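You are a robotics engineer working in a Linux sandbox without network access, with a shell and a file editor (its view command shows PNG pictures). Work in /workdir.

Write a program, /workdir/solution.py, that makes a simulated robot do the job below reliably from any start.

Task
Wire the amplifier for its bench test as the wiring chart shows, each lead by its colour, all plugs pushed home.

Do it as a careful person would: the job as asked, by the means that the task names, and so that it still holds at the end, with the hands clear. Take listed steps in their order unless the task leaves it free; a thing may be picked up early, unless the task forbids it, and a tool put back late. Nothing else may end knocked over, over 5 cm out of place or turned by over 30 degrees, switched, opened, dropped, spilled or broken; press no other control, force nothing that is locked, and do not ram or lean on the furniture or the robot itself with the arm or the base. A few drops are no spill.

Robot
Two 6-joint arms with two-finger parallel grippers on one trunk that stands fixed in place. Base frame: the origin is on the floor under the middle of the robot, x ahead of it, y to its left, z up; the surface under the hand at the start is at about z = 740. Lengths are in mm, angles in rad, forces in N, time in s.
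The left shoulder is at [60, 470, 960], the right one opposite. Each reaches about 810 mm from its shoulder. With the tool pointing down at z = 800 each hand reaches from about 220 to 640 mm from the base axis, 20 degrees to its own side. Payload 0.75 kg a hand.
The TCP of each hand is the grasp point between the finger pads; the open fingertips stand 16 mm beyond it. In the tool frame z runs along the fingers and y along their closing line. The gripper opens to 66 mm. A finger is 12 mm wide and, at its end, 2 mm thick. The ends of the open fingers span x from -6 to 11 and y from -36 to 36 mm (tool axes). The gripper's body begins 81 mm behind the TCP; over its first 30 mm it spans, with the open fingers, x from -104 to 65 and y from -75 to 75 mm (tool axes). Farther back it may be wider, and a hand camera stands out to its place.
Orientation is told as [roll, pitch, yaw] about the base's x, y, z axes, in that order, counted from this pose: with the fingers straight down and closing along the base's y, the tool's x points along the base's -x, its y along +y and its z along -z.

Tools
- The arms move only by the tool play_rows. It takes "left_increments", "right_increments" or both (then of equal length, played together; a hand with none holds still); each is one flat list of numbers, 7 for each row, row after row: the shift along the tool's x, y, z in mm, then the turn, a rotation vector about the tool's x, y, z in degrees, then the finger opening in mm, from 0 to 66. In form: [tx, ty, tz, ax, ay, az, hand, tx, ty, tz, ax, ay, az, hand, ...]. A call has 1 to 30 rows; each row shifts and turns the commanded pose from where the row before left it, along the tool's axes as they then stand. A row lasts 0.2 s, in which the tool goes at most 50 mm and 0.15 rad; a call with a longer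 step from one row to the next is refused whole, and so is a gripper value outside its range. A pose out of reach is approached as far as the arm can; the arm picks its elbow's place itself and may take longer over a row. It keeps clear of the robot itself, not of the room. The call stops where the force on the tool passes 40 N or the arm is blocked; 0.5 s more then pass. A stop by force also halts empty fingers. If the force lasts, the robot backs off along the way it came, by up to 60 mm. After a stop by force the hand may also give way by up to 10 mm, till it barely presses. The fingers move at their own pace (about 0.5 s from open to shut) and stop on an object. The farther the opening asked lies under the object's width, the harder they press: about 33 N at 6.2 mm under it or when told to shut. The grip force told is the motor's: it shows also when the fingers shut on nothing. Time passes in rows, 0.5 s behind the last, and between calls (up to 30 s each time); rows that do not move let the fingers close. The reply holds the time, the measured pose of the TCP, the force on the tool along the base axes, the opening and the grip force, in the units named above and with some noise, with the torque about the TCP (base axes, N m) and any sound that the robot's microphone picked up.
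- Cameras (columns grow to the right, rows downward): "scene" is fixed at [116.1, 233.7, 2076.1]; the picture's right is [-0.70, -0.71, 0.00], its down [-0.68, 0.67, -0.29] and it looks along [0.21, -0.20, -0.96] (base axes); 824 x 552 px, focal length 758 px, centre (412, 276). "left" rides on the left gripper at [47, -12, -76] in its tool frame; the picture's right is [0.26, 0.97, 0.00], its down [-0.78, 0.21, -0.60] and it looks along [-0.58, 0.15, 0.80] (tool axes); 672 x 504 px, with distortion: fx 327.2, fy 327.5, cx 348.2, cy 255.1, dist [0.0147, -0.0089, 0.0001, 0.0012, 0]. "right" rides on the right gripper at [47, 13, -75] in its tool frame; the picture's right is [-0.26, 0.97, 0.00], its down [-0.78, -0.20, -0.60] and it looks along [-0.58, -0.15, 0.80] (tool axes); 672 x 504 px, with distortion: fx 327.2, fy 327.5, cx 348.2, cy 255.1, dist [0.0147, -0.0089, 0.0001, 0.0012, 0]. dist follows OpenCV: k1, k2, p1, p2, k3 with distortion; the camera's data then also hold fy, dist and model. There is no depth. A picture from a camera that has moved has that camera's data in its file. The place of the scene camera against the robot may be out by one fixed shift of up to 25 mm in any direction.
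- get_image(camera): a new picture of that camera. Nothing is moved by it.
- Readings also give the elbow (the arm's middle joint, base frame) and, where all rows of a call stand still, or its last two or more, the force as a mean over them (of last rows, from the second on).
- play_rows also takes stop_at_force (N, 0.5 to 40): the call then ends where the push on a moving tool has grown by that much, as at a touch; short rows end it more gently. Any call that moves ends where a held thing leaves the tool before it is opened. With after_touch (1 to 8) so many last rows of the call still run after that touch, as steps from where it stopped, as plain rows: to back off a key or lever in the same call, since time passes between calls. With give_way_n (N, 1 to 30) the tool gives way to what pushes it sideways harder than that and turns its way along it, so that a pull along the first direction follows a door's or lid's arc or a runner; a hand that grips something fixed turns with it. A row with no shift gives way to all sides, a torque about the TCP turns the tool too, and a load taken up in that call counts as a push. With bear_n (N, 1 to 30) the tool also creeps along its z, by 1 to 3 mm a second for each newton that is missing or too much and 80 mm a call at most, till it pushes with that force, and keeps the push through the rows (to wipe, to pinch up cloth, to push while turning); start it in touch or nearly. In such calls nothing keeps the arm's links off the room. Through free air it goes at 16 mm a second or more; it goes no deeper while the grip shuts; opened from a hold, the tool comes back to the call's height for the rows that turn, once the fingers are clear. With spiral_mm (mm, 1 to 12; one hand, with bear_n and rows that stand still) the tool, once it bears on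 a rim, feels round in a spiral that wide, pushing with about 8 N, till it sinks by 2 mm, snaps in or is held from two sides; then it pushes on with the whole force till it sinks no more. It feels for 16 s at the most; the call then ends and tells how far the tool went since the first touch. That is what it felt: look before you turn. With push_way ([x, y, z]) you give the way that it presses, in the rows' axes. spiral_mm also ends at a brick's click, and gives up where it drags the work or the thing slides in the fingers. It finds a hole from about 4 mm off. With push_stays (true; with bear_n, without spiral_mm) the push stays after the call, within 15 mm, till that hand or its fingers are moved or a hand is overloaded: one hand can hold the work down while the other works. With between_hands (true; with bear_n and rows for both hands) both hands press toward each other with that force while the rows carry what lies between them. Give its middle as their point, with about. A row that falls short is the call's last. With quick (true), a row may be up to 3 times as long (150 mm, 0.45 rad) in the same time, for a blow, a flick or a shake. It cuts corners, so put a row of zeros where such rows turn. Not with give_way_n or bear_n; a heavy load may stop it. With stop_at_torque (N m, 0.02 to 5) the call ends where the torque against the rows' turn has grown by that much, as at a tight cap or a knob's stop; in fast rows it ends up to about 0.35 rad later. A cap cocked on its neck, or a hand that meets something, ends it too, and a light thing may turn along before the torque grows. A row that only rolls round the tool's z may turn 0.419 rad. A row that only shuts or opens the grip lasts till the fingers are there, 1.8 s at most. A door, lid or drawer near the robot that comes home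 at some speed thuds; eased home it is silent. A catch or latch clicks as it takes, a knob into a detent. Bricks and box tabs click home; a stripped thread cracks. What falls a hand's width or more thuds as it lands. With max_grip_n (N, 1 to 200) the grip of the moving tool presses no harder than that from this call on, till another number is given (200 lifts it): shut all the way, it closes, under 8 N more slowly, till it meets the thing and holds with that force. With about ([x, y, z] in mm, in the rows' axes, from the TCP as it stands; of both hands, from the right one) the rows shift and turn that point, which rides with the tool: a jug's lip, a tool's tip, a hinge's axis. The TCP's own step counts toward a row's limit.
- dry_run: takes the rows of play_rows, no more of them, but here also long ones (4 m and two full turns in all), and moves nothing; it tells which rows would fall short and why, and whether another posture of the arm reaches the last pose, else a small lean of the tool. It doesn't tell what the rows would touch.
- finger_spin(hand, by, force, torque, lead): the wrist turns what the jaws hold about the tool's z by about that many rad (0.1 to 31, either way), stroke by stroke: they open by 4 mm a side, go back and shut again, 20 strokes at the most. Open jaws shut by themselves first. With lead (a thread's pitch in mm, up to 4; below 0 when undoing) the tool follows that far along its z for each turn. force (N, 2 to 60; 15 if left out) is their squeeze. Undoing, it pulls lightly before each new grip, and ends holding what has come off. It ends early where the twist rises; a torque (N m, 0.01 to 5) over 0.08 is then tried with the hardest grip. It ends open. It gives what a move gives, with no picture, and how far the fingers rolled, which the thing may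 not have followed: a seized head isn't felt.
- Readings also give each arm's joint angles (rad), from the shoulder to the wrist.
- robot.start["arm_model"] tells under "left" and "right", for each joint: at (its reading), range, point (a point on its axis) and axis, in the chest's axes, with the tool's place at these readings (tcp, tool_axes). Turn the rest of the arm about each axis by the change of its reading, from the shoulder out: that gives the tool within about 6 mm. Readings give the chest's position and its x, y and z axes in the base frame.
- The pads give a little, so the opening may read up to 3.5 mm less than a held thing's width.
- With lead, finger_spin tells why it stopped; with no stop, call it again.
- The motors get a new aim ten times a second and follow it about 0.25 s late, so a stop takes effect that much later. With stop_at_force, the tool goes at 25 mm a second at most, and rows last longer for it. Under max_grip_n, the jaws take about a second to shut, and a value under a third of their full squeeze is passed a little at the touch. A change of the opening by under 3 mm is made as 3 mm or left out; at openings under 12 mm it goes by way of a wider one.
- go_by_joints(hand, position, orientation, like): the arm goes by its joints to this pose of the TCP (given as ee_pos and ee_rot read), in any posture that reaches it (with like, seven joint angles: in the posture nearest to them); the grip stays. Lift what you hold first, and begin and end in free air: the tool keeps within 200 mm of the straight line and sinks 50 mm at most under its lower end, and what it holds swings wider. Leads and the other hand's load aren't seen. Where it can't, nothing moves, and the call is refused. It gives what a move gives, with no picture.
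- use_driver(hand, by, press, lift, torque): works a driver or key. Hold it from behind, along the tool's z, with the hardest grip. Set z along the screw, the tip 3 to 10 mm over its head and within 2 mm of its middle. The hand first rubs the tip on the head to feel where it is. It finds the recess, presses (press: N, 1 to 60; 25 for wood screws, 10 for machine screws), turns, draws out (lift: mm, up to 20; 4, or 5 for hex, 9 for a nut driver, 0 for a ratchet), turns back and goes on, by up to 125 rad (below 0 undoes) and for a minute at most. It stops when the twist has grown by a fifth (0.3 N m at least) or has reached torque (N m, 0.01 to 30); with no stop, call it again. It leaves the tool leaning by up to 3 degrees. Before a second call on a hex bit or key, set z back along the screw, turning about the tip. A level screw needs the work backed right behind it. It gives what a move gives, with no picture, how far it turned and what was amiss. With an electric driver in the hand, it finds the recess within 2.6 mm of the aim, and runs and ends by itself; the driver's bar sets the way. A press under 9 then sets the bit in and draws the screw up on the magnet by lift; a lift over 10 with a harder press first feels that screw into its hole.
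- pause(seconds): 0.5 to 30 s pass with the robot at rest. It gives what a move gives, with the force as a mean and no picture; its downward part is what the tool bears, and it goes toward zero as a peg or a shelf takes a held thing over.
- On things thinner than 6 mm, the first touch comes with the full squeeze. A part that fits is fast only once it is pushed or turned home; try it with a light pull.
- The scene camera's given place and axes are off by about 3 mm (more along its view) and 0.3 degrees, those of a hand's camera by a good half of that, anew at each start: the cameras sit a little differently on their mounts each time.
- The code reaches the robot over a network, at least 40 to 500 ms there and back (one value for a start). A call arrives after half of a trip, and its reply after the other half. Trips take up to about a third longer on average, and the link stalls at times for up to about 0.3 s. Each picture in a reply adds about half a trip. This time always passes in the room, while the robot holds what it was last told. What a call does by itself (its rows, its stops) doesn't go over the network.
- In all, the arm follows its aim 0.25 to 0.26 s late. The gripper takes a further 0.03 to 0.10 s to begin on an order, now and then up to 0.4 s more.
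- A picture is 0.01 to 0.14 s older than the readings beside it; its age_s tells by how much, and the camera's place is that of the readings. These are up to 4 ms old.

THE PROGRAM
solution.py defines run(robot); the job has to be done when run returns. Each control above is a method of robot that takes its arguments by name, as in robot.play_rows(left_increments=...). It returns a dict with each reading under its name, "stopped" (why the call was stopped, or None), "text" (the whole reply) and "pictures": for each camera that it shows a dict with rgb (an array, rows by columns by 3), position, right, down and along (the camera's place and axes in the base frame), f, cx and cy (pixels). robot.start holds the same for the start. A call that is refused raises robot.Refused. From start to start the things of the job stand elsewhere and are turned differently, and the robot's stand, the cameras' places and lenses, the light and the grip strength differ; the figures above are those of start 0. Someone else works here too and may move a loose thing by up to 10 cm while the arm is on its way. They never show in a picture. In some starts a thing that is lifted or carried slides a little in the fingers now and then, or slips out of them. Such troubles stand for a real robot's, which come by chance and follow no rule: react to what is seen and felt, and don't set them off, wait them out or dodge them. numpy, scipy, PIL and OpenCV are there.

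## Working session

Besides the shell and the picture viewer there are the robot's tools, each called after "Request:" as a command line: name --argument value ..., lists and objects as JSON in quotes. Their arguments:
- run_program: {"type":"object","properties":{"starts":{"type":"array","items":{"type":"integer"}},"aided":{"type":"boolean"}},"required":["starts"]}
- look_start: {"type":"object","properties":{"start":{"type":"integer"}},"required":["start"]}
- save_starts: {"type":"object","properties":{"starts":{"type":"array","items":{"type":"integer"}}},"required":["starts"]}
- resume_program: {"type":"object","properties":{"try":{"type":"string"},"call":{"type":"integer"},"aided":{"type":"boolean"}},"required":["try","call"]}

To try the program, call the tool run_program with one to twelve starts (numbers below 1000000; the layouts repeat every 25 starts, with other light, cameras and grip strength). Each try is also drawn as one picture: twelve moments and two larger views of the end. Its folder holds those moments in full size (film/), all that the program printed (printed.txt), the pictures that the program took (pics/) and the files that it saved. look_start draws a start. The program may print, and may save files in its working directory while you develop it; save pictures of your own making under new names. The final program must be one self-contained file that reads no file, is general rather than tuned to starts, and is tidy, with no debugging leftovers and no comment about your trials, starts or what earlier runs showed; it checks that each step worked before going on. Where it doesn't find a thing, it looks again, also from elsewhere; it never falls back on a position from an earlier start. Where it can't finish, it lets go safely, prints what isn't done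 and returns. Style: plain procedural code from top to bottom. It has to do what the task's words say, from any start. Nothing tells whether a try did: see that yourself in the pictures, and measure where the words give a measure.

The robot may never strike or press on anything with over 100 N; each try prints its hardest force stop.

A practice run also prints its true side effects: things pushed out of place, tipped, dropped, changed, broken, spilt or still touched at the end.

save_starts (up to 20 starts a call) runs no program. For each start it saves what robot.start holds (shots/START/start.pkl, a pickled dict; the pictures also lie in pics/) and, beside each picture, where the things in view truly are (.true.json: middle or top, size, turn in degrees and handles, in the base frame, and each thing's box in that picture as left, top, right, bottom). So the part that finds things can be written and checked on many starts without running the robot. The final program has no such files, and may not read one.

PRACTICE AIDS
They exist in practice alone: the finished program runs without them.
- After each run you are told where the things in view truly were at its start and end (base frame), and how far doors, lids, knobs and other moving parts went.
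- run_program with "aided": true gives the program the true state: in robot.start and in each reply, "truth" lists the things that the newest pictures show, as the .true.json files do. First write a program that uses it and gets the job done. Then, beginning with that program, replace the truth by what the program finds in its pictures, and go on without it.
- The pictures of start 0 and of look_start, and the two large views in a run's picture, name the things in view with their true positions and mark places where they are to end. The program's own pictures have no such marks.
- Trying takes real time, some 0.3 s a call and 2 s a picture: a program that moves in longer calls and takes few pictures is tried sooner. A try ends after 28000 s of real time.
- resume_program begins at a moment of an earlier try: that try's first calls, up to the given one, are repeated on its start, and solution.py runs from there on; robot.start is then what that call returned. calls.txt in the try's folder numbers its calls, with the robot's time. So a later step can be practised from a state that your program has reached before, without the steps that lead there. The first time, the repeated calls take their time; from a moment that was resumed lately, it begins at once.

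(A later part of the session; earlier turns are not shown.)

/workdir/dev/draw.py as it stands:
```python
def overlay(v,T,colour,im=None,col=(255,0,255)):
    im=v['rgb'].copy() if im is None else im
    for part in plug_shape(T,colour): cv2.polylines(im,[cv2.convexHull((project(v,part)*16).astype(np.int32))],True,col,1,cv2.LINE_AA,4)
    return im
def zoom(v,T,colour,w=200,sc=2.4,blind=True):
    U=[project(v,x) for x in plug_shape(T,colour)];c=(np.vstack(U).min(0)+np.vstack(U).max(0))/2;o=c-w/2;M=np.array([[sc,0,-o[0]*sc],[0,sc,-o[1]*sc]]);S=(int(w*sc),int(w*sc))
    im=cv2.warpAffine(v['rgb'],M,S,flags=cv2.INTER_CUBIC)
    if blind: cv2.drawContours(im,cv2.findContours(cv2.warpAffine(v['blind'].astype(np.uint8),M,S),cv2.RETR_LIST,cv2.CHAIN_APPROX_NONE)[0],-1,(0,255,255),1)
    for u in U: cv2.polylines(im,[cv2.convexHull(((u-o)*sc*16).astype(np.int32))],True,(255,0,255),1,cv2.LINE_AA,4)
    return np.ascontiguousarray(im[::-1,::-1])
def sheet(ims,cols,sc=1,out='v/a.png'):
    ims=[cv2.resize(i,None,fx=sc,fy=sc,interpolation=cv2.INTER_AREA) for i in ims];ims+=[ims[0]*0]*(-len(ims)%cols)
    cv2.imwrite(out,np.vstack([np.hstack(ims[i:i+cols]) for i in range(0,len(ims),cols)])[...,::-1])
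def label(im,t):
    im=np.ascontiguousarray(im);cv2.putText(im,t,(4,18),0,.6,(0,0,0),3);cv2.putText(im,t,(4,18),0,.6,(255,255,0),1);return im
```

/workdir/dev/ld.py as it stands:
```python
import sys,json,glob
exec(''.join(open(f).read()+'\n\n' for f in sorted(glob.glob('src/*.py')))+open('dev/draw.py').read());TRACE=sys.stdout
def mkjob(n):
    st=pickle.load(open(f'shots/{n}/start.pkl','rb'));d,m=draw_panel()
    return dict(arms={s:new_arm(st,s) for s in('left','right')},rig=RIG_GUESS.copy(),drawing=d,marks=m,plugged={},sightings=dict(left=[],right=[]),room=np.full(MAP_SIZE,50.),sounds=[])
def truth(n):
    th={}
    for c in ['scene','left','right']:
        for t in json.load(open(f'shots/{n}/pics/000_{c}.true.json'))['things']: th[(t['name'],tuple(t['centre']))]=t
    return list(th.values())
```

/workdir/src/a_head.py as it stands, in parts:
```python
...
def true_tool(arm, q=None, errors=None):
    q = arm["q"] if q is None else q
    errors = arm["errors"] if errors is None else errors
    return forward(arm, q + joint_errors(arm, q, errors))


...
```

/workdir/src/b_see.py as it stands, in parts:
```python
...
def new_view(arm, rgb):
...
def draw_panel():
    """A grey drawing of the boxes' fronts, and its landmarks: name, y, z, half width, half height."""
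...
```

View /workdir/runs/012_start1/film.png

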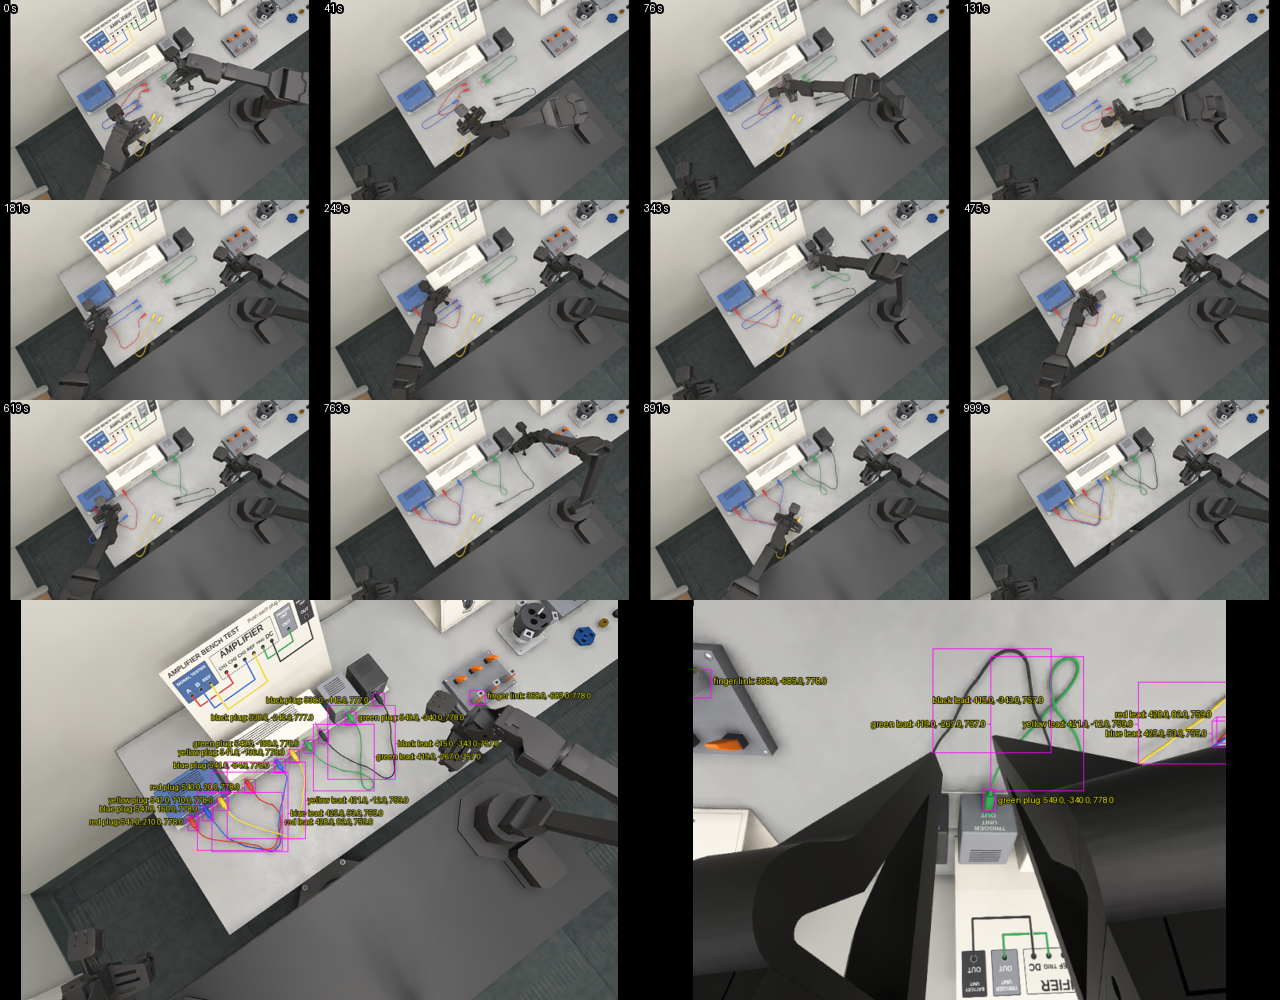

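```bash
cd /workdir; ls runs/012_start1; grep -v "^     c\|^        pin\|PIC\|   way" runs/012_start1/trace.txt | cut -c1-220
```

```text
calls.txt
film
film.png
log.pkl
pics
printed.txt
solution.py
trace.txt
   tips [array([247.3, 153.1])] [array([245. , 154.9]), array([458. , 207.5])]
   title 0.82683164 [ 0.  0. 54.]
   marks 15 good 15 median 0.17 rig [ 536.5 -133.5  778.    -2.7] [ 0.1  0.   0.1 -3.   0.1 -0.2 -0.  -0.  -0.   0. ] [-0.  0. -0.]
   tips [array([247. , 152.6]), array([460.2, 207.1])] [array([245. , 154.9]), array([457.9, 207.6])]
   marks 7 good 7 median 0.21 rig [ 539.9 -122.2  778.    -0.9] [ 0.  -0.1 -0.  -3.7  1.5 -1.2  0.   0.  -0.   0. ] [ 0.  0. -0.]
   tips [array([247. , 152.6]), array([460.2, 207.1])] [array([245. , 154.8]), array([457.9, 207.5])]
   marks 12 good 12 median 0.23 rig [ 538.3 -119.3  778.    -0.9] [ 0.  -0.5  0.4 -4.2  1.7 -0.9  0.1 -0.   0.1  0.2] [0.1 0.3 0.6]
   tips [array([247.3, 152.8]), array([460.2, 207.1])] [array([244.5, 152.3]), array([458.8, 205.7])]
   marks 8 good 8 median 0.57 rig [ 540.5 -126.7  778.4   -1.8] [ 0.   0.2 -0.7 -3.9  1.7 -0.3  0.   0.1  0.1  0.3] [-0.8 -0.1  1.5]
   tips [array([247.2, 152.8]), array([460.4, 206.9])] [array([247.2, 152.8]), array([463.2, 206.6])]
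   marks 10 good 10 median 0.24 rig [ 540.2 -124.5  778.6   -1.5] [ 0.   0.1 -0.6 -4.   1.7 -0.6  0.1 -0.1  0.2  0.5] [-0.8  0.   0.9]
   tips [array([247.4, 153.1]), array([460.4, 206.9])] [array([247.2, 152.8]), array([461.9, 206.2])]
   marks 7 good 7 median 0.39 rig [ 539.1 -123.9  778.8   -1.5] [ 0.  -0.  -0.4 -4.   1.8 -0.5  0.  -0.1  0.2  0.4] [-0.5  0.1  0.4]
   tips [array([456.8, 151. ])] [array([238.6, 207.6]), array([452.6, 154.2])]
   title 0.8445298 [ 0.  0. 54.]
   marks 15 good 15 median 0.15 rig [ 552.7 -112.5  778.8   -0.2] [-0.3 -0.3  0.7  1.2 -0.5 -1.1  0.  -0.1 -0.  -0. ] [-0.4  0.1  0. ]
   tips [array([456.7, 151.1])] [array([239.7, 207.5]), array([453.7, 154.1])]
   marks 9 good 9 median 0.09 rig [ 553.8 -111.5  778.8   -0.1] [-0.8 -0.3  0.1  2.  -0.5 -2.4  0.  -0.  -0.  -0. ] [-0.5  0.   0.1]
   tips [array([234.6, 208. ]), array([456.9, 150.8])] [array([240.1, 207.5]), array([454.4, 154.1])]
   marks 10 good 10 median 0.15 rig [ 554.  -111.4  779.    -0.1] [-0.5 -0.3  0.1  2.  -0.2 -2.1 -0.  -0.   0.  -0.1] [-1.   0.5  1.2]
   tips [array([234.7, 208.1]), array([456.9, 150.8])] [array([239.9, 205.6]), array([456.8, 151. ])]
   marks 4 good 4 median 0.35 rig [ 554.4 -111.   779.    -0.1] [-0.5 -0.2  0.   1.9 -0.2 -2.1 -0.1 -0.   0.   0. ] [-1.   0.4  1.4]
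   tips [array([234.5, 207.9]), array([456.8, 151. ])] [array([239.5, 205.7]), array([456.8, 151. ])]
   marks 7 good 7 median 0.21 rig [ 556.5 -108.9  778.7    0.1] [-0.5 -0.3  0.1  1.8 -0.4 -2.3 -0.2  0.1 -0.   0.1] [ 0.  -0.5  3.5]
   tips [array([234.6, 208.1]), array([456.7, 151.1])] [array([234.8, 207.6]), array([456.7, 151.3])]
   marks 9 good 9 median 0.28 rig [ 556.3 -109.   778.7    0. ] [-0.5 -0.3  0.1  1.8 -0.4 -2.3 -0.2 -0.  -0.1  0.1] [ 0.  -0.5  3.4]
   tips [array([234.6, 208.1]), array([456.8, 151.1])] [array([234.9, 207.6]), array([456.6, 151.4])]
   marks 9 good 9 median 0.23 rig [ 556.1 -109.2  778.5    0. ] [-0.5 -0.3  0.1  1.8 -0.4 -2.3 -0.1  0.   0.1  0.1] [-0.  -0.4  3.4]
   found red []
   found blue []
   found yellow [array([335. , -38.2, 744.9, -62.7]), array([301.3, -54.8, 743.6, -62.9])]
   found green [array([ 460.2, -227.2,  746.1,   92.7]), array([ 498.1, -225.4,  746.3,   92.9])]
   found black [array([ 308.2, -196.6,  745.5,   71.6]), array([ 344.2, -208.6,  745.8,   71.7])]
   tips [array([234.7, 208.1]), array([456.8, 150.9])] [array([234.9, 207.6]), array([456.6, 151.4])]
   marks 6 good 6 median 0.40 rig [ 556.3 -109.   778.6    0. ] [-0.5 -0.3  0.1  1.8 -0.4 -2.3 -0.1  0.   0.   0.1] [ 0.  -0.4  3.5]
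   found red [array([ 486.7,  -92.6,  744.6, -108.1])]
   found blue [array([466.9,   0.5, 745.3, -90.7]), array([427.8,  -0.6, 747. , -89.9])]
   found yellow []
   found green [array([ 497.1, -225. ,  746. ,   92.9]), array([ 459.1, -226.9,  746.1,   93. ])]
   found black []
   tips [array([247.2, 153.1]), array([460.2, 207. ])] [array([247.2, 152.9]), array([460.7, 206.2])]
   marks 9 good 9 median 0.30 rig [ 555.8 -108.6  778.5    0.1] [ 1.7 -0.2 -0.1 -4.   1.8 -0.4 -0.1  0.1  0.   0.5] [-0.5  0.1  0.2]
   found red []
   found blue [array([428.9,  -2.2, 745.5, -89.7]), array([467.4,  -2. , 745.2, -89.5])]
   found yellow [array([300.5, -59.2, 744.7, -61.8]), array([334.3, -41.3, 744.9, -61.6])]
   found green []
   found black [array([ 308.7, -198.3,  745.9,   72.2]), array([ 344.7, -210. ,  745.9,   72.2])]
   tips [array([247.2, 153.1]), array([460., 207.])] [array([247.1, 153.1]), array([460.2, 206.8])]
   marks 6 good 6 median 0.28 rig [ 555.7 -108.5  778.5    0.2] [ 1.7 -0.2 -0.1 -4.   1.8 -0.4 -0.1  0.1  0.   0.4] [-0.5  0.   0.2]
   found red [array([ 486.6,  -94.5,  744.8, -107.4]), array([ 521.7, -107.2,  746.1, -108.4])]
   found blue [array([466.6,  -1.7, 745.1, -89.7]), array([428.7,  -1.9, 744.3, -89.7])]
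   found yellow []
   found green [array([ 497.9, -225.5,  746. ,   93.7]), array([ 460.1, -227.8,  745.8,   93.8])]
   found black []
   tips [array([247.2, 153.1]), array([460.2, 207. ])] [array([247.1, 153.1]), array([460.2, 206.8])]
   marks 6 good 6 median 0.69 rig [ 555.8 -108.7  778.5    0.1] [ 1.7 -0.2 -0.1 -3.9  1.8 -0.4 -0.1  0.1  0.   0.5] [-0.5  0.1  0.2]
   found red [array([ 486.9,  -95.9,  744.9, -107.4])]
== direct red tester A inf None None
== relay 3.1716516026558446 right {'tilt': 10, 'roll': -12, 'flip': 1, 'along': 16.0, 'height': 1.0, 'opening': 19.7} [390.  -30.  744.9 -77.4]
   hover [-1.8 -2.5  2.2 -1.9 -0.9 -0.4]
   off [-0.8  0.   1.2  0.1 -0.  -0.1]
   near [ 0.2  0.3  0.3 -0.5  0.1 -0.1] agree 0.99 [485.3 -93.7 746.9] [ 0.5 -0.4]
   off [ 1.2  1.2  0.7  0.2  0.2 -0.1]
   off [-0.5  0.5  0.1  0.1  0.   0.2]
   tips [array([247.2, 153.1]), array([460.5, 206.8])] [array([247.1, 153.2]), array([460.3, 206.8])]
   marks 7 good 7 median 0.21 rig [ 555.8 -108.7  778.5    0.2] [ 1.7 -0.3 -0.1 -4.   1.8 -0.4 -0.1  0.1  0.   0.5] [-0.5  0.1  0.2]
   found red [array([ 387.2,  -42.2,  745.2, -117. ]), array([ 521.7, -105.2,  746. ,  -98.7])]
== direct red tester A inf None None
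== relay 4.451437531316335 right {'tilt': 0, 'roll': -22, 'flip': 1, 'along': 16.0, 'height': 1.0, 'opening': 19.7} [360.  -90.  746.  -98.7]
   hover [-0.6 -1.9  0.8 -2.1 -1.6 -0.9]
   off [-0.8 -0.5  0.2 -0.1  0.2  0.1]
   near [ 0.1 -0.3  0.3 -1.  -0.1  0. ] agree 1.00 [ 519.8 -104.4  746.6] [ 1.1 -1.4]
   off [ 2.1 -0.3  0.6 -0.1  0.5 -0.1]
   off [-0.7 -0.1  0.7 -0.1  0.2 -0. ]
   tips [array([247.2, 153.1]), array([460.3, 207.1])] [array([247.1, 153.2]), array([460.3, 206.8])]
   marks 10 good 10 median 0.20 rig [ 555.9 -108.7  778.6    0.1] [ 1.7 -0.2 -0.2 -3.9  1.8 -0.4 -0.1  0.1  0.   0.5] [-0.5  0.1  0.2]
   found red [array([ 361. ,  -88.4,  745.5, -102.8])]
== direct red tester A 1.4968772713751983 left {'tilt': 30, 'roll': 0, 'flip': 0, 'along': 16.0, 'height': 1.0, 'opening': 23.7}
   hover [ 0.5 -1.3 -0.5 -0.4  0.8  0.2]
   off [ 0.2  1.7 -0.2 -0.1 -0.2  0.1]
   near [-0.1  0.5  0.8  0.4 -0.1 -0.1] agree 0.99 [360.1 -88.6 746. ] [-1.1  0.8]
   off [-0.   0.6 -0.  -0.1 -0.  -0.1]
   held [ 0.8  0.   0.4  2.8 -0.5 -0.2] agree 0.81
   roll 10 0.545651142933407
   held [ 1.1 -0.   0.1  1.3 -1.  -0.8] agree 0.63
   not registered
   held [ 0.9 -0.   0.3  1.4 -0.8 -0.7] agree 0.63
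   socket 0.0 None
   tips [array([247.3, 153.2]), array([460.3, 207.1])] [array([247.1, 153.2]), array([460.3, 206.8])]
   marks 10 good 10 median 0.26 rig [ 555.8 -108.6  778.5    0.2] [ 1.7 -0.3 -0.1 -3.9  1.8 -0.5 -0.1  0.1  0.   0.5] [-0.5  0.   0.2]
   found red [array([370.8,   2.4, 744.9, -85.3])]
== direct red CH1 1.5084087069104466 left {'tilt': 20, 'roll': 0, 'flip': 0, 'along': 16.0, 'height': 1.0, 'opening': 23.7}
   hover [-0.3 -2.   1.1 -1.4  0.8 -0. ]
   off [ 0.3  0.3 -0.5 -0.1  0.3  0.1]
   near [-0.3  0.6  0.3  0.2  0.7  0.1] agree 0.99 [369.2   2.9 746.7] [-1.4  0.8]
   off [-2.2  0.4 -0.9 -0.1 -0.1  0.2]
   held [-0.6  0.2  0.5  2.7 -1.1  0.3] agree 0.95
   roll -20 1.2249980613767772
   held [-0.6  0.   0.4  3.4 -1.  -0.1] agree 0.87
   marks 2 good 2 median 0.40 rig [ 555.8 -108.6  778.5    0.2] [ 1.7 -0.2 -0.1 -3.9  1.8 -0.5 -0.   0.1 -0.   0.5] [-0.5  0.1  0.2]
   held [-0.5  0.1  0.4  2.4 -1.4 -0.1] agree 0.88
   socket 0.0 None
   tips [array([234.9, 208.1]), array([456.4, 150.8])] [array([234.9, 207.6]), array([456.6, 151.3])]
   marks 6 good 6 median 0.47 rig [ 555.9 -108.5  778.6    0.2] [-0.4 -0.4  0.1  1.7 -0.4 -2.4 -0.2  0.1 -0.1  0.1] [ 0.  -0.4  3.5]
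   found green [array([ 458.8, -226.5,  746.1,   93. ]), array([ 496.8, -224.5,  746. ,   93.2])]
== direct green trigger OUT inf None None
== relay 2.5051375296265683 right {'tilt': -10, 'roll': -22, 'flip': 0, 'along': 16.0, 'height': 1.0, 'opening': 21.64} [ 420.  -210.   746.    93.2]
   hover [ 0.   0.5  1.1  1.5 -0.1 -0.2]
   off [ 0.  -1.3 -0.6  0.2 -0.  -0.2]
   near [ 0.3 -0.   0.3  1.3  0.9 -0.4] agree 0.97 [ 496.1 -224.2  747.6] [-0.6  1.1]
   off [-0.4  0.1  0.1 -0.1  0.   0. ]
   off [ 0.5  1.4 -1.3  0.   0.  -0.2]
   tips [array([234.9, 208.1]), array([456.1, 151.1])] [array([234.9, 207.6]), array([456.6, 151.3])]
   marks 6 good 6 median 0.44 rig [ 555.9 -108.4  778.7    0.2] [-0.4 -0.4  0.1  1.7 -0.4 -2.4 -0.2  0.1 -0.1  0.1] [ 0.  -0.4  3.5]
   found green [array([ 418.9, -210.5,  745.8,   94.4]), array([ 455.3, -219.8,  745.7,   63.7])]
== direct green trigger OUT 0.9239256292553152 right {'tilt': 20, 'roll': 0, 'flip': 0, 'along': 16.0, 'height': 1.0, 'opening': 25.64}
   hover [-0.3  1.   2.4  2.8  0.4  0.4]
   off [-0.8 -0.   0.4  0.2 -0.   0. ]
   near [-0.4  0.1  0.6 -0.3  0.4 -0.1] agree 1.00 [ 453.9 -219.9  748.9] [-1.4 -1.2]
   off [ 2.   0.3  1.  -0.   0.2  0.5]
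   held [ 0.7  0.1 -0.5 -0.7 -0.6  0.6] agree 0.79
   roll -10 0.42936291872024146
   held [ 0.8  0.1 -0.5 -0.1 -1.6  1. ] agree 0.71
   not registered
   held [ 0.7  0.1 -0.4 -0.2 -1.5  0.9] agree 0.71
   socket 0.9556394 [0.  0.  0.4]
   tips [array([234.4, 207.9]), array([456.7, 151.1])] [array([234.9, 207.6]), array([456.7, 151.3])]
   marks 6 good 6 median 0.30 rig [ 555.9 -108.4  778.7    0.2] [-0.4 -0.4  0.1  1.7 -0.4 -2.4 -0.2  0.1 -0.2  0.1] [ 0.1 -0.4  3.5]
   found green [array([ 408.5, -238.8,  745.5,   96. ])]
== direct green TRIG 0.7225904622045819 right {'tilt': 20, 'roll': 0, 'flip': 0, 'along': 16.0, 'height': 1.0, 'opening': 25.64}
   hover [0.4 1.  2.7 3.1 0.9 0.2]
   off [ 0.6  0.4  0.4 -0.3  0.2 -0.3]
   near [-0.4 -0.1  0.6 -0.3  0.3 -0.1] agree 1.00 [ 407.4 -238.8  749. ] [-1.4 -1.3]
   off [ 0.1 -1.3 -0.4  0.3  0.1 -0.1]
   held [ 0.5 -0.1  0.  -2.3 -0.7  0.1] agree 0.83
   roll 0 0.4718678942841988
   held [ 0.2  0.1  0.2 -2.2 -0.6  0.5] agree 0.79
   not registered
   held [ 0.2  0.1  0.3 -2.3 -1.   0.5] agree 0.75
   socket 0.91106915 [ 0. -0. -0.]
   tips [array([247.1, 153. ]), array([460.3, 207.1])] [array([247.1, 153.3]), array([460.2, 206.9])]
   marks 6 good 6 median 0.26 rig [ 555.9 -108.4  778.7    0.2] [ 1.7 -0.3 -0.1 -3.9  1.8 -0.5 -0.1  0.2 -0.   0.5] [-0.5  0.1  0.2]
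   found blue [array([428.5,  -1.8, 744.9, -89.8]), array([466.4,  -1.8, 745.4, -90. ])]
== direct blue tester B 1.749023113929557 left {'tilt': 20, 'roll': 10, 'flip': 0, 'along': 16.0, 'height': 1.0, 'opening': 19.7}
   hover [ 1.  -0.5 -1.9 -3.9  2.8  0.8]
   off [-0.3 -0.2 -0.2  0.   0.2  0.1]
   near [-0.9 -0.7  3.2  2.1 -2.3 -0.8] agree 0.87 [465.5  -2.1 746.9] [-0.5 -0.6]
   off [ 0.1  3.  -2.4 -0.5 -0.2 -0.2]
!! setback stopped in row 1 (left hand): the force on the tool passed its limit at 40 N (the readings are from after the stop); the commanded pose is now the measured one
   tips [array([247.4, 153. ]), array([460. , 206.8])] [array([247.1, 153.2]), array([460.2, 206.8])]
   marks 7 good 7 median 0.52 rig [ 555.9 -108.4  778.7    0.2] [ 1.7 -0.3 -0.1 -3.9  1.8 -0.5 -0.   0.2 -0.   0.5] [-0.5  0.1  0.2]
   found blue [array([428.5,  -1.9, 744.7, -89.8]), array([471.2,  -6.2, 745.6, -96.3])]
== direct blue tester B 2.1918350227232395 left {'tilt': 20, 'roll': 10, 'flip': 0, 'along': 16.0, 'height': 1.0, 'opening': 19.7}
   hover [ 0.8 -0.8  0.9 -1.3  0.2 -0.1]
   off [-0.4  0.7 -0.1 -0.1 -0.1 -0.1]
   near [-0.4  0.1  0.2 -1.3 -0.3 -0.3] agree 0.87 [470.5  -6.6 746.6] [-0.1 -0.8]
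   off [-3.2  3.8 -4.9 -0.5 -0.6 -0.2]
   held [ 1.4  0.1 -0.9 -8.6  2.9  2.2] agree 0.98
   roll 0 0.5034658061045248
   held [ 1.4 -1.  -3.6 -8.2  9.  -0.5] agree 0.80
   not registered
   held [ 1.4 -1.1 -3.3 -8.1  8.6 -0.6] agree 0.79
   socket 0.0 None
   held [ 1.7 -1.  -3.5 -8.3  8.2 -0.6] agree 0.79
   not registered
   held [ 1.3 -0.9 -3.7 -8.3  9.2 -0.3] agree 0.82
   socket 0.0 None
   held [ 1.7 -0.6 -3.4 -8.4  7.4  0.3] agree 0.77
   not registered
   held [ 1.4 -0.9 -2.5 -6.9  6.6 -0.4] agree 0.74
   socket 0.0 None
   held [ 0.9 -0.6  0.6 -3.5  2.9  0.6] agree 0.60
   not registered
   held [ 0.7 -0.6  0.8 -3.7  2.8  0.6] agree 0.57
   socket 0.0 None
!! setback stopped in row 2 (left hand): the held thing left the tool; the commanded pose is now the measured one
   tips [array([247.1, 153. ]), array([460. , 207.3])] [array([247.1, 153.2]), array([460.2, 206.8])]
   marks 6 good 6 median 1.24 rig [ 555.9 -108.4  778.7    0.2] [ 1.7 -0.2 -0.  -3.9  1.8 -0.4 -0.   0.2 -0.1  0.5] [-0.5  0.   0.2]
   found blue [array([422.8,  93.7, 744.2, -74.8]), array([520.1, 166.4, 747.2,  21.3])]
== direct blue tester B 1.413027227868037 left {'tilt': 35, 'roll': 0, 'flip': 0, 'along': 16.0, 'height': 1.0, 'opening': 23.7}
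   hover [-3.8 -1.4  5.  -3.9  0.3  0.3]
   off [ 0.2 -0.5  0.1  0.  -0.2  0.1]
   near [ 0.8  0.5 -1.3 -0.7 -0.9 -0.5] agree 0.72 [517.6 164.9 750.8] [ -0.7 -12. ]
   off [-0.3  1.2  0.6 -0.   0.1  0. ]
   held [ 0.6  0.2 -1.9 -3.1  2.4  1.3] agree 0.46
   roll 10 0.57552329545394
   held [ 1.1  0.5 -1.8 -0.4  1.9  1.7] agree 0.47
   not registered
   held [ 1.1  0.5 -1.9 -0.5  3.2  2.1] agree 0.51
   socket 0.95302343 [0.  0.1 0.3]
   tips [array([247.1, 152.9]), array([460.2, 207.1])] [array([247.1, 153.2]), array([460.2, 206.8])]
   marks 6 good 6 median 0.20 rig [ 555.9 -108.4  778.7    0.2] [ 1.7 -0.3 -0.  -3.9  1.8 -0.4 -0.   0.2 -0.   0.4] [-0.5  0.   0.2]
   found blue [array([423.9,  95. , 744.3, -80.1])]
== direct blue CH3 inf None None
== relay 3.1587867943504824 left {'tilt': 10, 'roll': 0, 'flip': 0, 'along': 16.0, 'height': 1.0, 'opening': 23.7} [360.    0.  744.3 -20.1]
   hover [ 0.3 -2.1  2.9 -1.7  0.7 -0.3]
   off [ 0.8  0.6 -0.4  0.  -0.2  0.3]
   near [0.1 0.1 0.4 0.1 0.8 0.2] agree 0.98 [421.9  94.1 747.9] [-1.9  1.4]
   off [-1.6  0.7 -0.8 -0.1 -0.2 -0.1]
   off [-2.  -1.  -1.9  0.4 -0.5 -0. ]
   tips [array([248.1, 152.9]), array([459.7, 206.8])] [array([247.1, 153.2]), array([460.2, 206.8])]
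   marks 10 good 10 median 0.29 rig [ 555.8 -108.3  778.7    0.2] [ 1.7 -0.3 -0.  -3.9  1.7 -0.5 -0.   0.2 -0.   0.5] [-0.5  0.1  0.2]
   found blue [array([374.2, -11.7, 744.8, -42.7])]
== direct blue CH3 1.6536272795862388 right {'tilt': 20, 'roll': 10, 'flip': 0, 'along': 16.0, 'height': 1.0, 'opening': 19.7}
   hover [ -3.8  -0.2   5.1 -15.8   2.2  -0.5]
   off [-0.1  1.7 -2.7 -0.2  0.2 -0.2]
   near [-0.7  0.2  0.3 -2.9  1.3  0. ] agree 0.80 [370.6  -9.  751. ] [ -3.5 -12.2]
   off [-0.2 -0.4  1.6 -0.2 -0.1 -0.1]
   held [ 1.9  0.2 -2.4  5.  -0.8  0.4] agree 0.89
   roll 10 0.6494881130359442
   held [ 1.7  0.2 -2.1  4.8 -0.8  0.3] agree 0.86
   not registered
   held [ 1.6  0.2 -2.1  4.3 -0.5  0.2] agree 0.81
   socket 0.31899726 [0.  0.7 2.5]
   tips [array([234.9, 207.9]), array([456.1, 151.1])] [array([234.9, 207.6]), array([456.6, 151.4])]
   marks 9 good 9 median 0.24 rig [ 555.7 -108.3  778.7    0.2] [-0.4 -0.4  0.2  1.7 -0.4 -2.4 -0.2  0.1 -0.2  0. ] [ 0.1 -0.4  3.5]
   found black [array([ 307.8, -196.2,  745.7,   71.7]), array([ 343.9, -208.1,  745.9,   71.5])]
== direct black battery OUT 1.3605328098195746 right {'tilt': 20, 'roll': 10, 'flip': 0, 'along': 16.0, 'height': 1.0, 'opening': 19.54}
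   hover [-0.5  1.   1.1  2.   1.   0.4]
   off [-0.6 -0.   0.2  0.1 -0.  -0.1]
   near [-0.1 -0.2  0.5 -0.5  0.4 -0. ] agree 1.00 [ 343.  -208.4  747.9] [-1.4 -1.5]
   off [ 0.1  0.3  0.5 -0.1  0.  -0.1]
   held [-1.3 -0.   0.  -7.7  0.8 -0.3] agree 0.82
   roll 20 0.597126535265698
   held [-1.2  0.1  0.  -7.8  0.5  0.2] agree 0.79
   not registered
   held [-1.3  0.2  1.3 -7.9 -1.6  0.1] agree 0.68
   socket 0.0 None
   held [-1.5 -0.1  1.5 -5.2 -3.6 -0.7] agree 0.78
   not registered
   held [-1.6 -0.   2.1 -5.4 -4.9 -0.6] agree 0.69
   socket 0.0 None
   tips [array([234.9, 207.9]), array([456.1, 151.1])] [array([234.9, 207.6]), array([456.6, 151.4])]
   marks 9 good 9 median 0.35 rig [ 555.7 -108.3  778.7    0.2] [-0.4 -0.4  0.2  1.7 -0.4 -2.4 -0.1  0.2 -0.1  0.1] [ 0.1 -0.4  3.5]
   found black [array([ 308.9, -197. ,  745.4,   80.7])]
== direct black DC 1.2177028583352747 right {'tilt': 20, 'roll': 10, 'flip': 0, 'along': 16.0, 'height': 1.0, 'opening': 19.54}
   hover [0.6 1.3 1.4 3.4 0.6 0.2]
   off [-1.1 -0.1 -0.4  0.1 -0.3 -0.1]
   near [-0.6 -0.2  0.4 -0.8  0.5 -0. ] agree 0.98 [ 307.8 -196.8  747.5] [-1.3 -0.3]
   off [ 1.4 -2.7 -0.   0.1 -0.2  0.3]
   held [ 0.2  0.6  3.1 -2.6 -1.8  0.4] agree 0.60
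   roll -10 0.37233514234425624
   held [ 0.1  0.7  2.7 -2.9 -1.3  0.9] agree 0.55
   not registered
   held [ 0.   0.7  3.  -3.4 -1.9  1. ] agree 0.59
   socket 0.0 None
   tips [array([248.1, 152.9]), array([459.7, 206.8])] [array([247.1, 153.1]), array([460.2, 206.8])]
   marks 9 good 9 median 0.12 rig [ 555.7 -108.3  778.7    0.2] [ 1.7 -0.3  0.  -3.9  1.7 -0.4 -0.1  0.2 -0.   0.5] [-0.5  0.1  0.2]
   found yellow [array([300.1, -58.2, 745.1, -61.9]), array([333.8, -40.4, 745.3, -61.8])]
== direct yellow tester REF 1.1164385499646032 left {'tilt': 20, 'roll': 0, 'flip': 0, 'along': 16.0, 'height': 1.0, 'opening': 23.7}
   hover [ 0.6 -1.   0.5 -2.1  0.2 -0.4]
   off [ 0.9 -0.9  0.3  0.2  0.1  0.1]
   near [-0.5 -0.1  0.6 -0.1  0.5  0.1] agree 0.99 [332.8 -41.  746.6] [-1.   2.1]
   off [-0.8 -0.5 -0.5  0.1 -0.2  0.2]
   held [ 0.8  0.2  0.1 -1.4 -0.5 -0.1] agree 1.00
   roll -10 0.6708594685634518
   held [ 0.9  0.2  0.1 -1.5 -1.1 -0.4] agree 0.87
   not registered
   held [ 0.8  0.1  0.1 -2.  -1.  -0.3] agree 0.83
   socket 0.0 None
   tips [array([247.1, 152.9]), array([460.2, 207. ])] [array([247.1, 153.1]), array([460.2, 206.8])]
   marks 10 good 10 median 0.17 rig [ 555.7 -108.3  778.7    0.2] [ 1.7 -0.3  0.  -3.9  1.7 -0.4 -0.1  0.2  0.   0.5] [-0.5  0.1  0.2]
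   found yellow [array([302.2, -58.5, 744.2, -73.9])]
== direct yellow REF 1.2205937597746952 right {'tilt': 20, 'roll': 0, 'flip': 0, 'along': 16.0, 'height': 1.0, 'opening': 23.7}
   hover [-1.2 -1.2  2.9 -6.  -0.7 -1. ]
   off [ 1.2  0.7  0.1  0.1  0.3 -0.2]
   near [-1.2 -0.2  0.9 -0.2  0.5  0.2] agree 1.00 [300.3 -56.6 747.8] [-0.7 -1.1]
   off [-0.2  0.5  0.9 -0.1 -0.3 -0.1]
   held [ 0.7 -0.3 -0.8  2.6 -0.4 -0.2] agree 0.87
   roll 0 0.5953339978388681
   held [ 0.8 -0.4 -0.7  2.7 -0.9 -0.6] agree 0.91
   not registered
   held [ 0.8 -0.4 -0.7  2.9 -0.8 -0.4] agree 0.91
   socket 0.4436171 [ 0.   0.1 -3.5]
```

```bash
cd /workdir && ls -la --time-style=full-iso runs/012_start1/ runs/012_start1/pics | sed -n '1,16p'; cat > dev/rv.py <<'EOF'
exec(open('dev/ld.py').read())
import copy
def load(run):
    d=glob.glob(f'runs/{run}*')[0];L=pickle.load(open(d+'/log.pkl','rb'));job=L['job'];job['drawing']=draw_panel()[0]
    files=[f for f in sorted(glob.glob(d+'/pics/*.png'),key=lambda f:int(os.path.basename(f).split('_')[0])) if not os.path.basename(f).startswith('000_')]
    if len(files)!=len(L['log']): print('files',len(files),len(L['log']))
    for e,f in zip(L['log'],files): e['file']=f
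    return job,L['log']
def view_of(job,e):
    a=dict(job['arms'][e['side']]);a.update(q=e['q'],gap=e['gap'],errors=e['errors'],held=e['held']);job['rig']=e['rig']
    return new_view(a,np.ascontiguousarray(cv2.imread(e['file'])[...,::-1]))
if __name__=='__main__' and len(sys.argv)>2 and sys.argv[0].endswith('rv.py'):
    job,G=load(sys.argv[1]);sel=sys.argv[2];ims=[];w=int(sys.argv[3]) if len(sys.argv)>3 else 200
    idx=[int(i) for i in sel.split(',')] if sel[0].isdigit() else [i for i,e in enumerate(G) if (e['tag'] or '').startswith(tuple(sel.split(',')))]
    for i in idx[:24]:
        e=G[i];v=view_of(job,e);fit=e.get('fit') or (e['held'] and (e['held']['colour'],true_tool(v['arm'])@e['held']['pose']))
        if fit and w: im=zoom(v,fit[1],fit[0],w,400/w)
        else:
            im=overlay(v,fit[1],fit[0]) if fit else v['rgb'];im=im[::-1,::-1]
            if w: im=cv2.resize(im,(400,400))
        ims.append(label(im,f"{i} {e['side'][0]} {e['tag']}"))
    sheet(ims,min(len(ims),4 if w else 3),1 if w or len(ims)<3 else .8)
EOF
python3 dev/rv.py 012 close 240
```

```text
runs/012_start1/:
total 3600
drwxr-xr-x  4 agent agent    4096 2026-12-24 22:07:54.787913591 +0000 .
drwxr-xr-x 13 agent agent    4096 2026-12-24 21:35:32.563820741 +0000 ..
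-rw-r--r--  1 agent agent   17307 1970-01-01 00:00:00.000000000 +0000 calls.txt
drwxr-xr-x  2 agent agent    4096 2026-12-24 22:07:54.723913588 +0000 film
-rw-r--r--  1 agent agent 1374057 1970-01-01 00:00:00.000000000 +0000 film.png
-rw-r--r--  1 agent agent 2061991 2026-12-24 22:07:12.558245337 +0000 log.pkl
drwxr-xr-x  2 agent agent   12288 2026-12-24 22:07:03.336930486 +0000 pics
-rw-r--r--  1 agent agent     355 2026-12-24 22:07:12.553573070 +0000 printed.txt
-rw-r--r--  1 agent agent   57668 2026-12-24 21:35:32.567514675 +0000 solution.py
-rw-r--r--  1 agent agent  129821 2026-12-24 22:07:12.553573070 +0000 trace.txt

runs/012_start1/pics:
total 46864
drwxr-xr-x 2 agent agent  12288 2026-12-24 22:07:03.336930486 +0000 .
```

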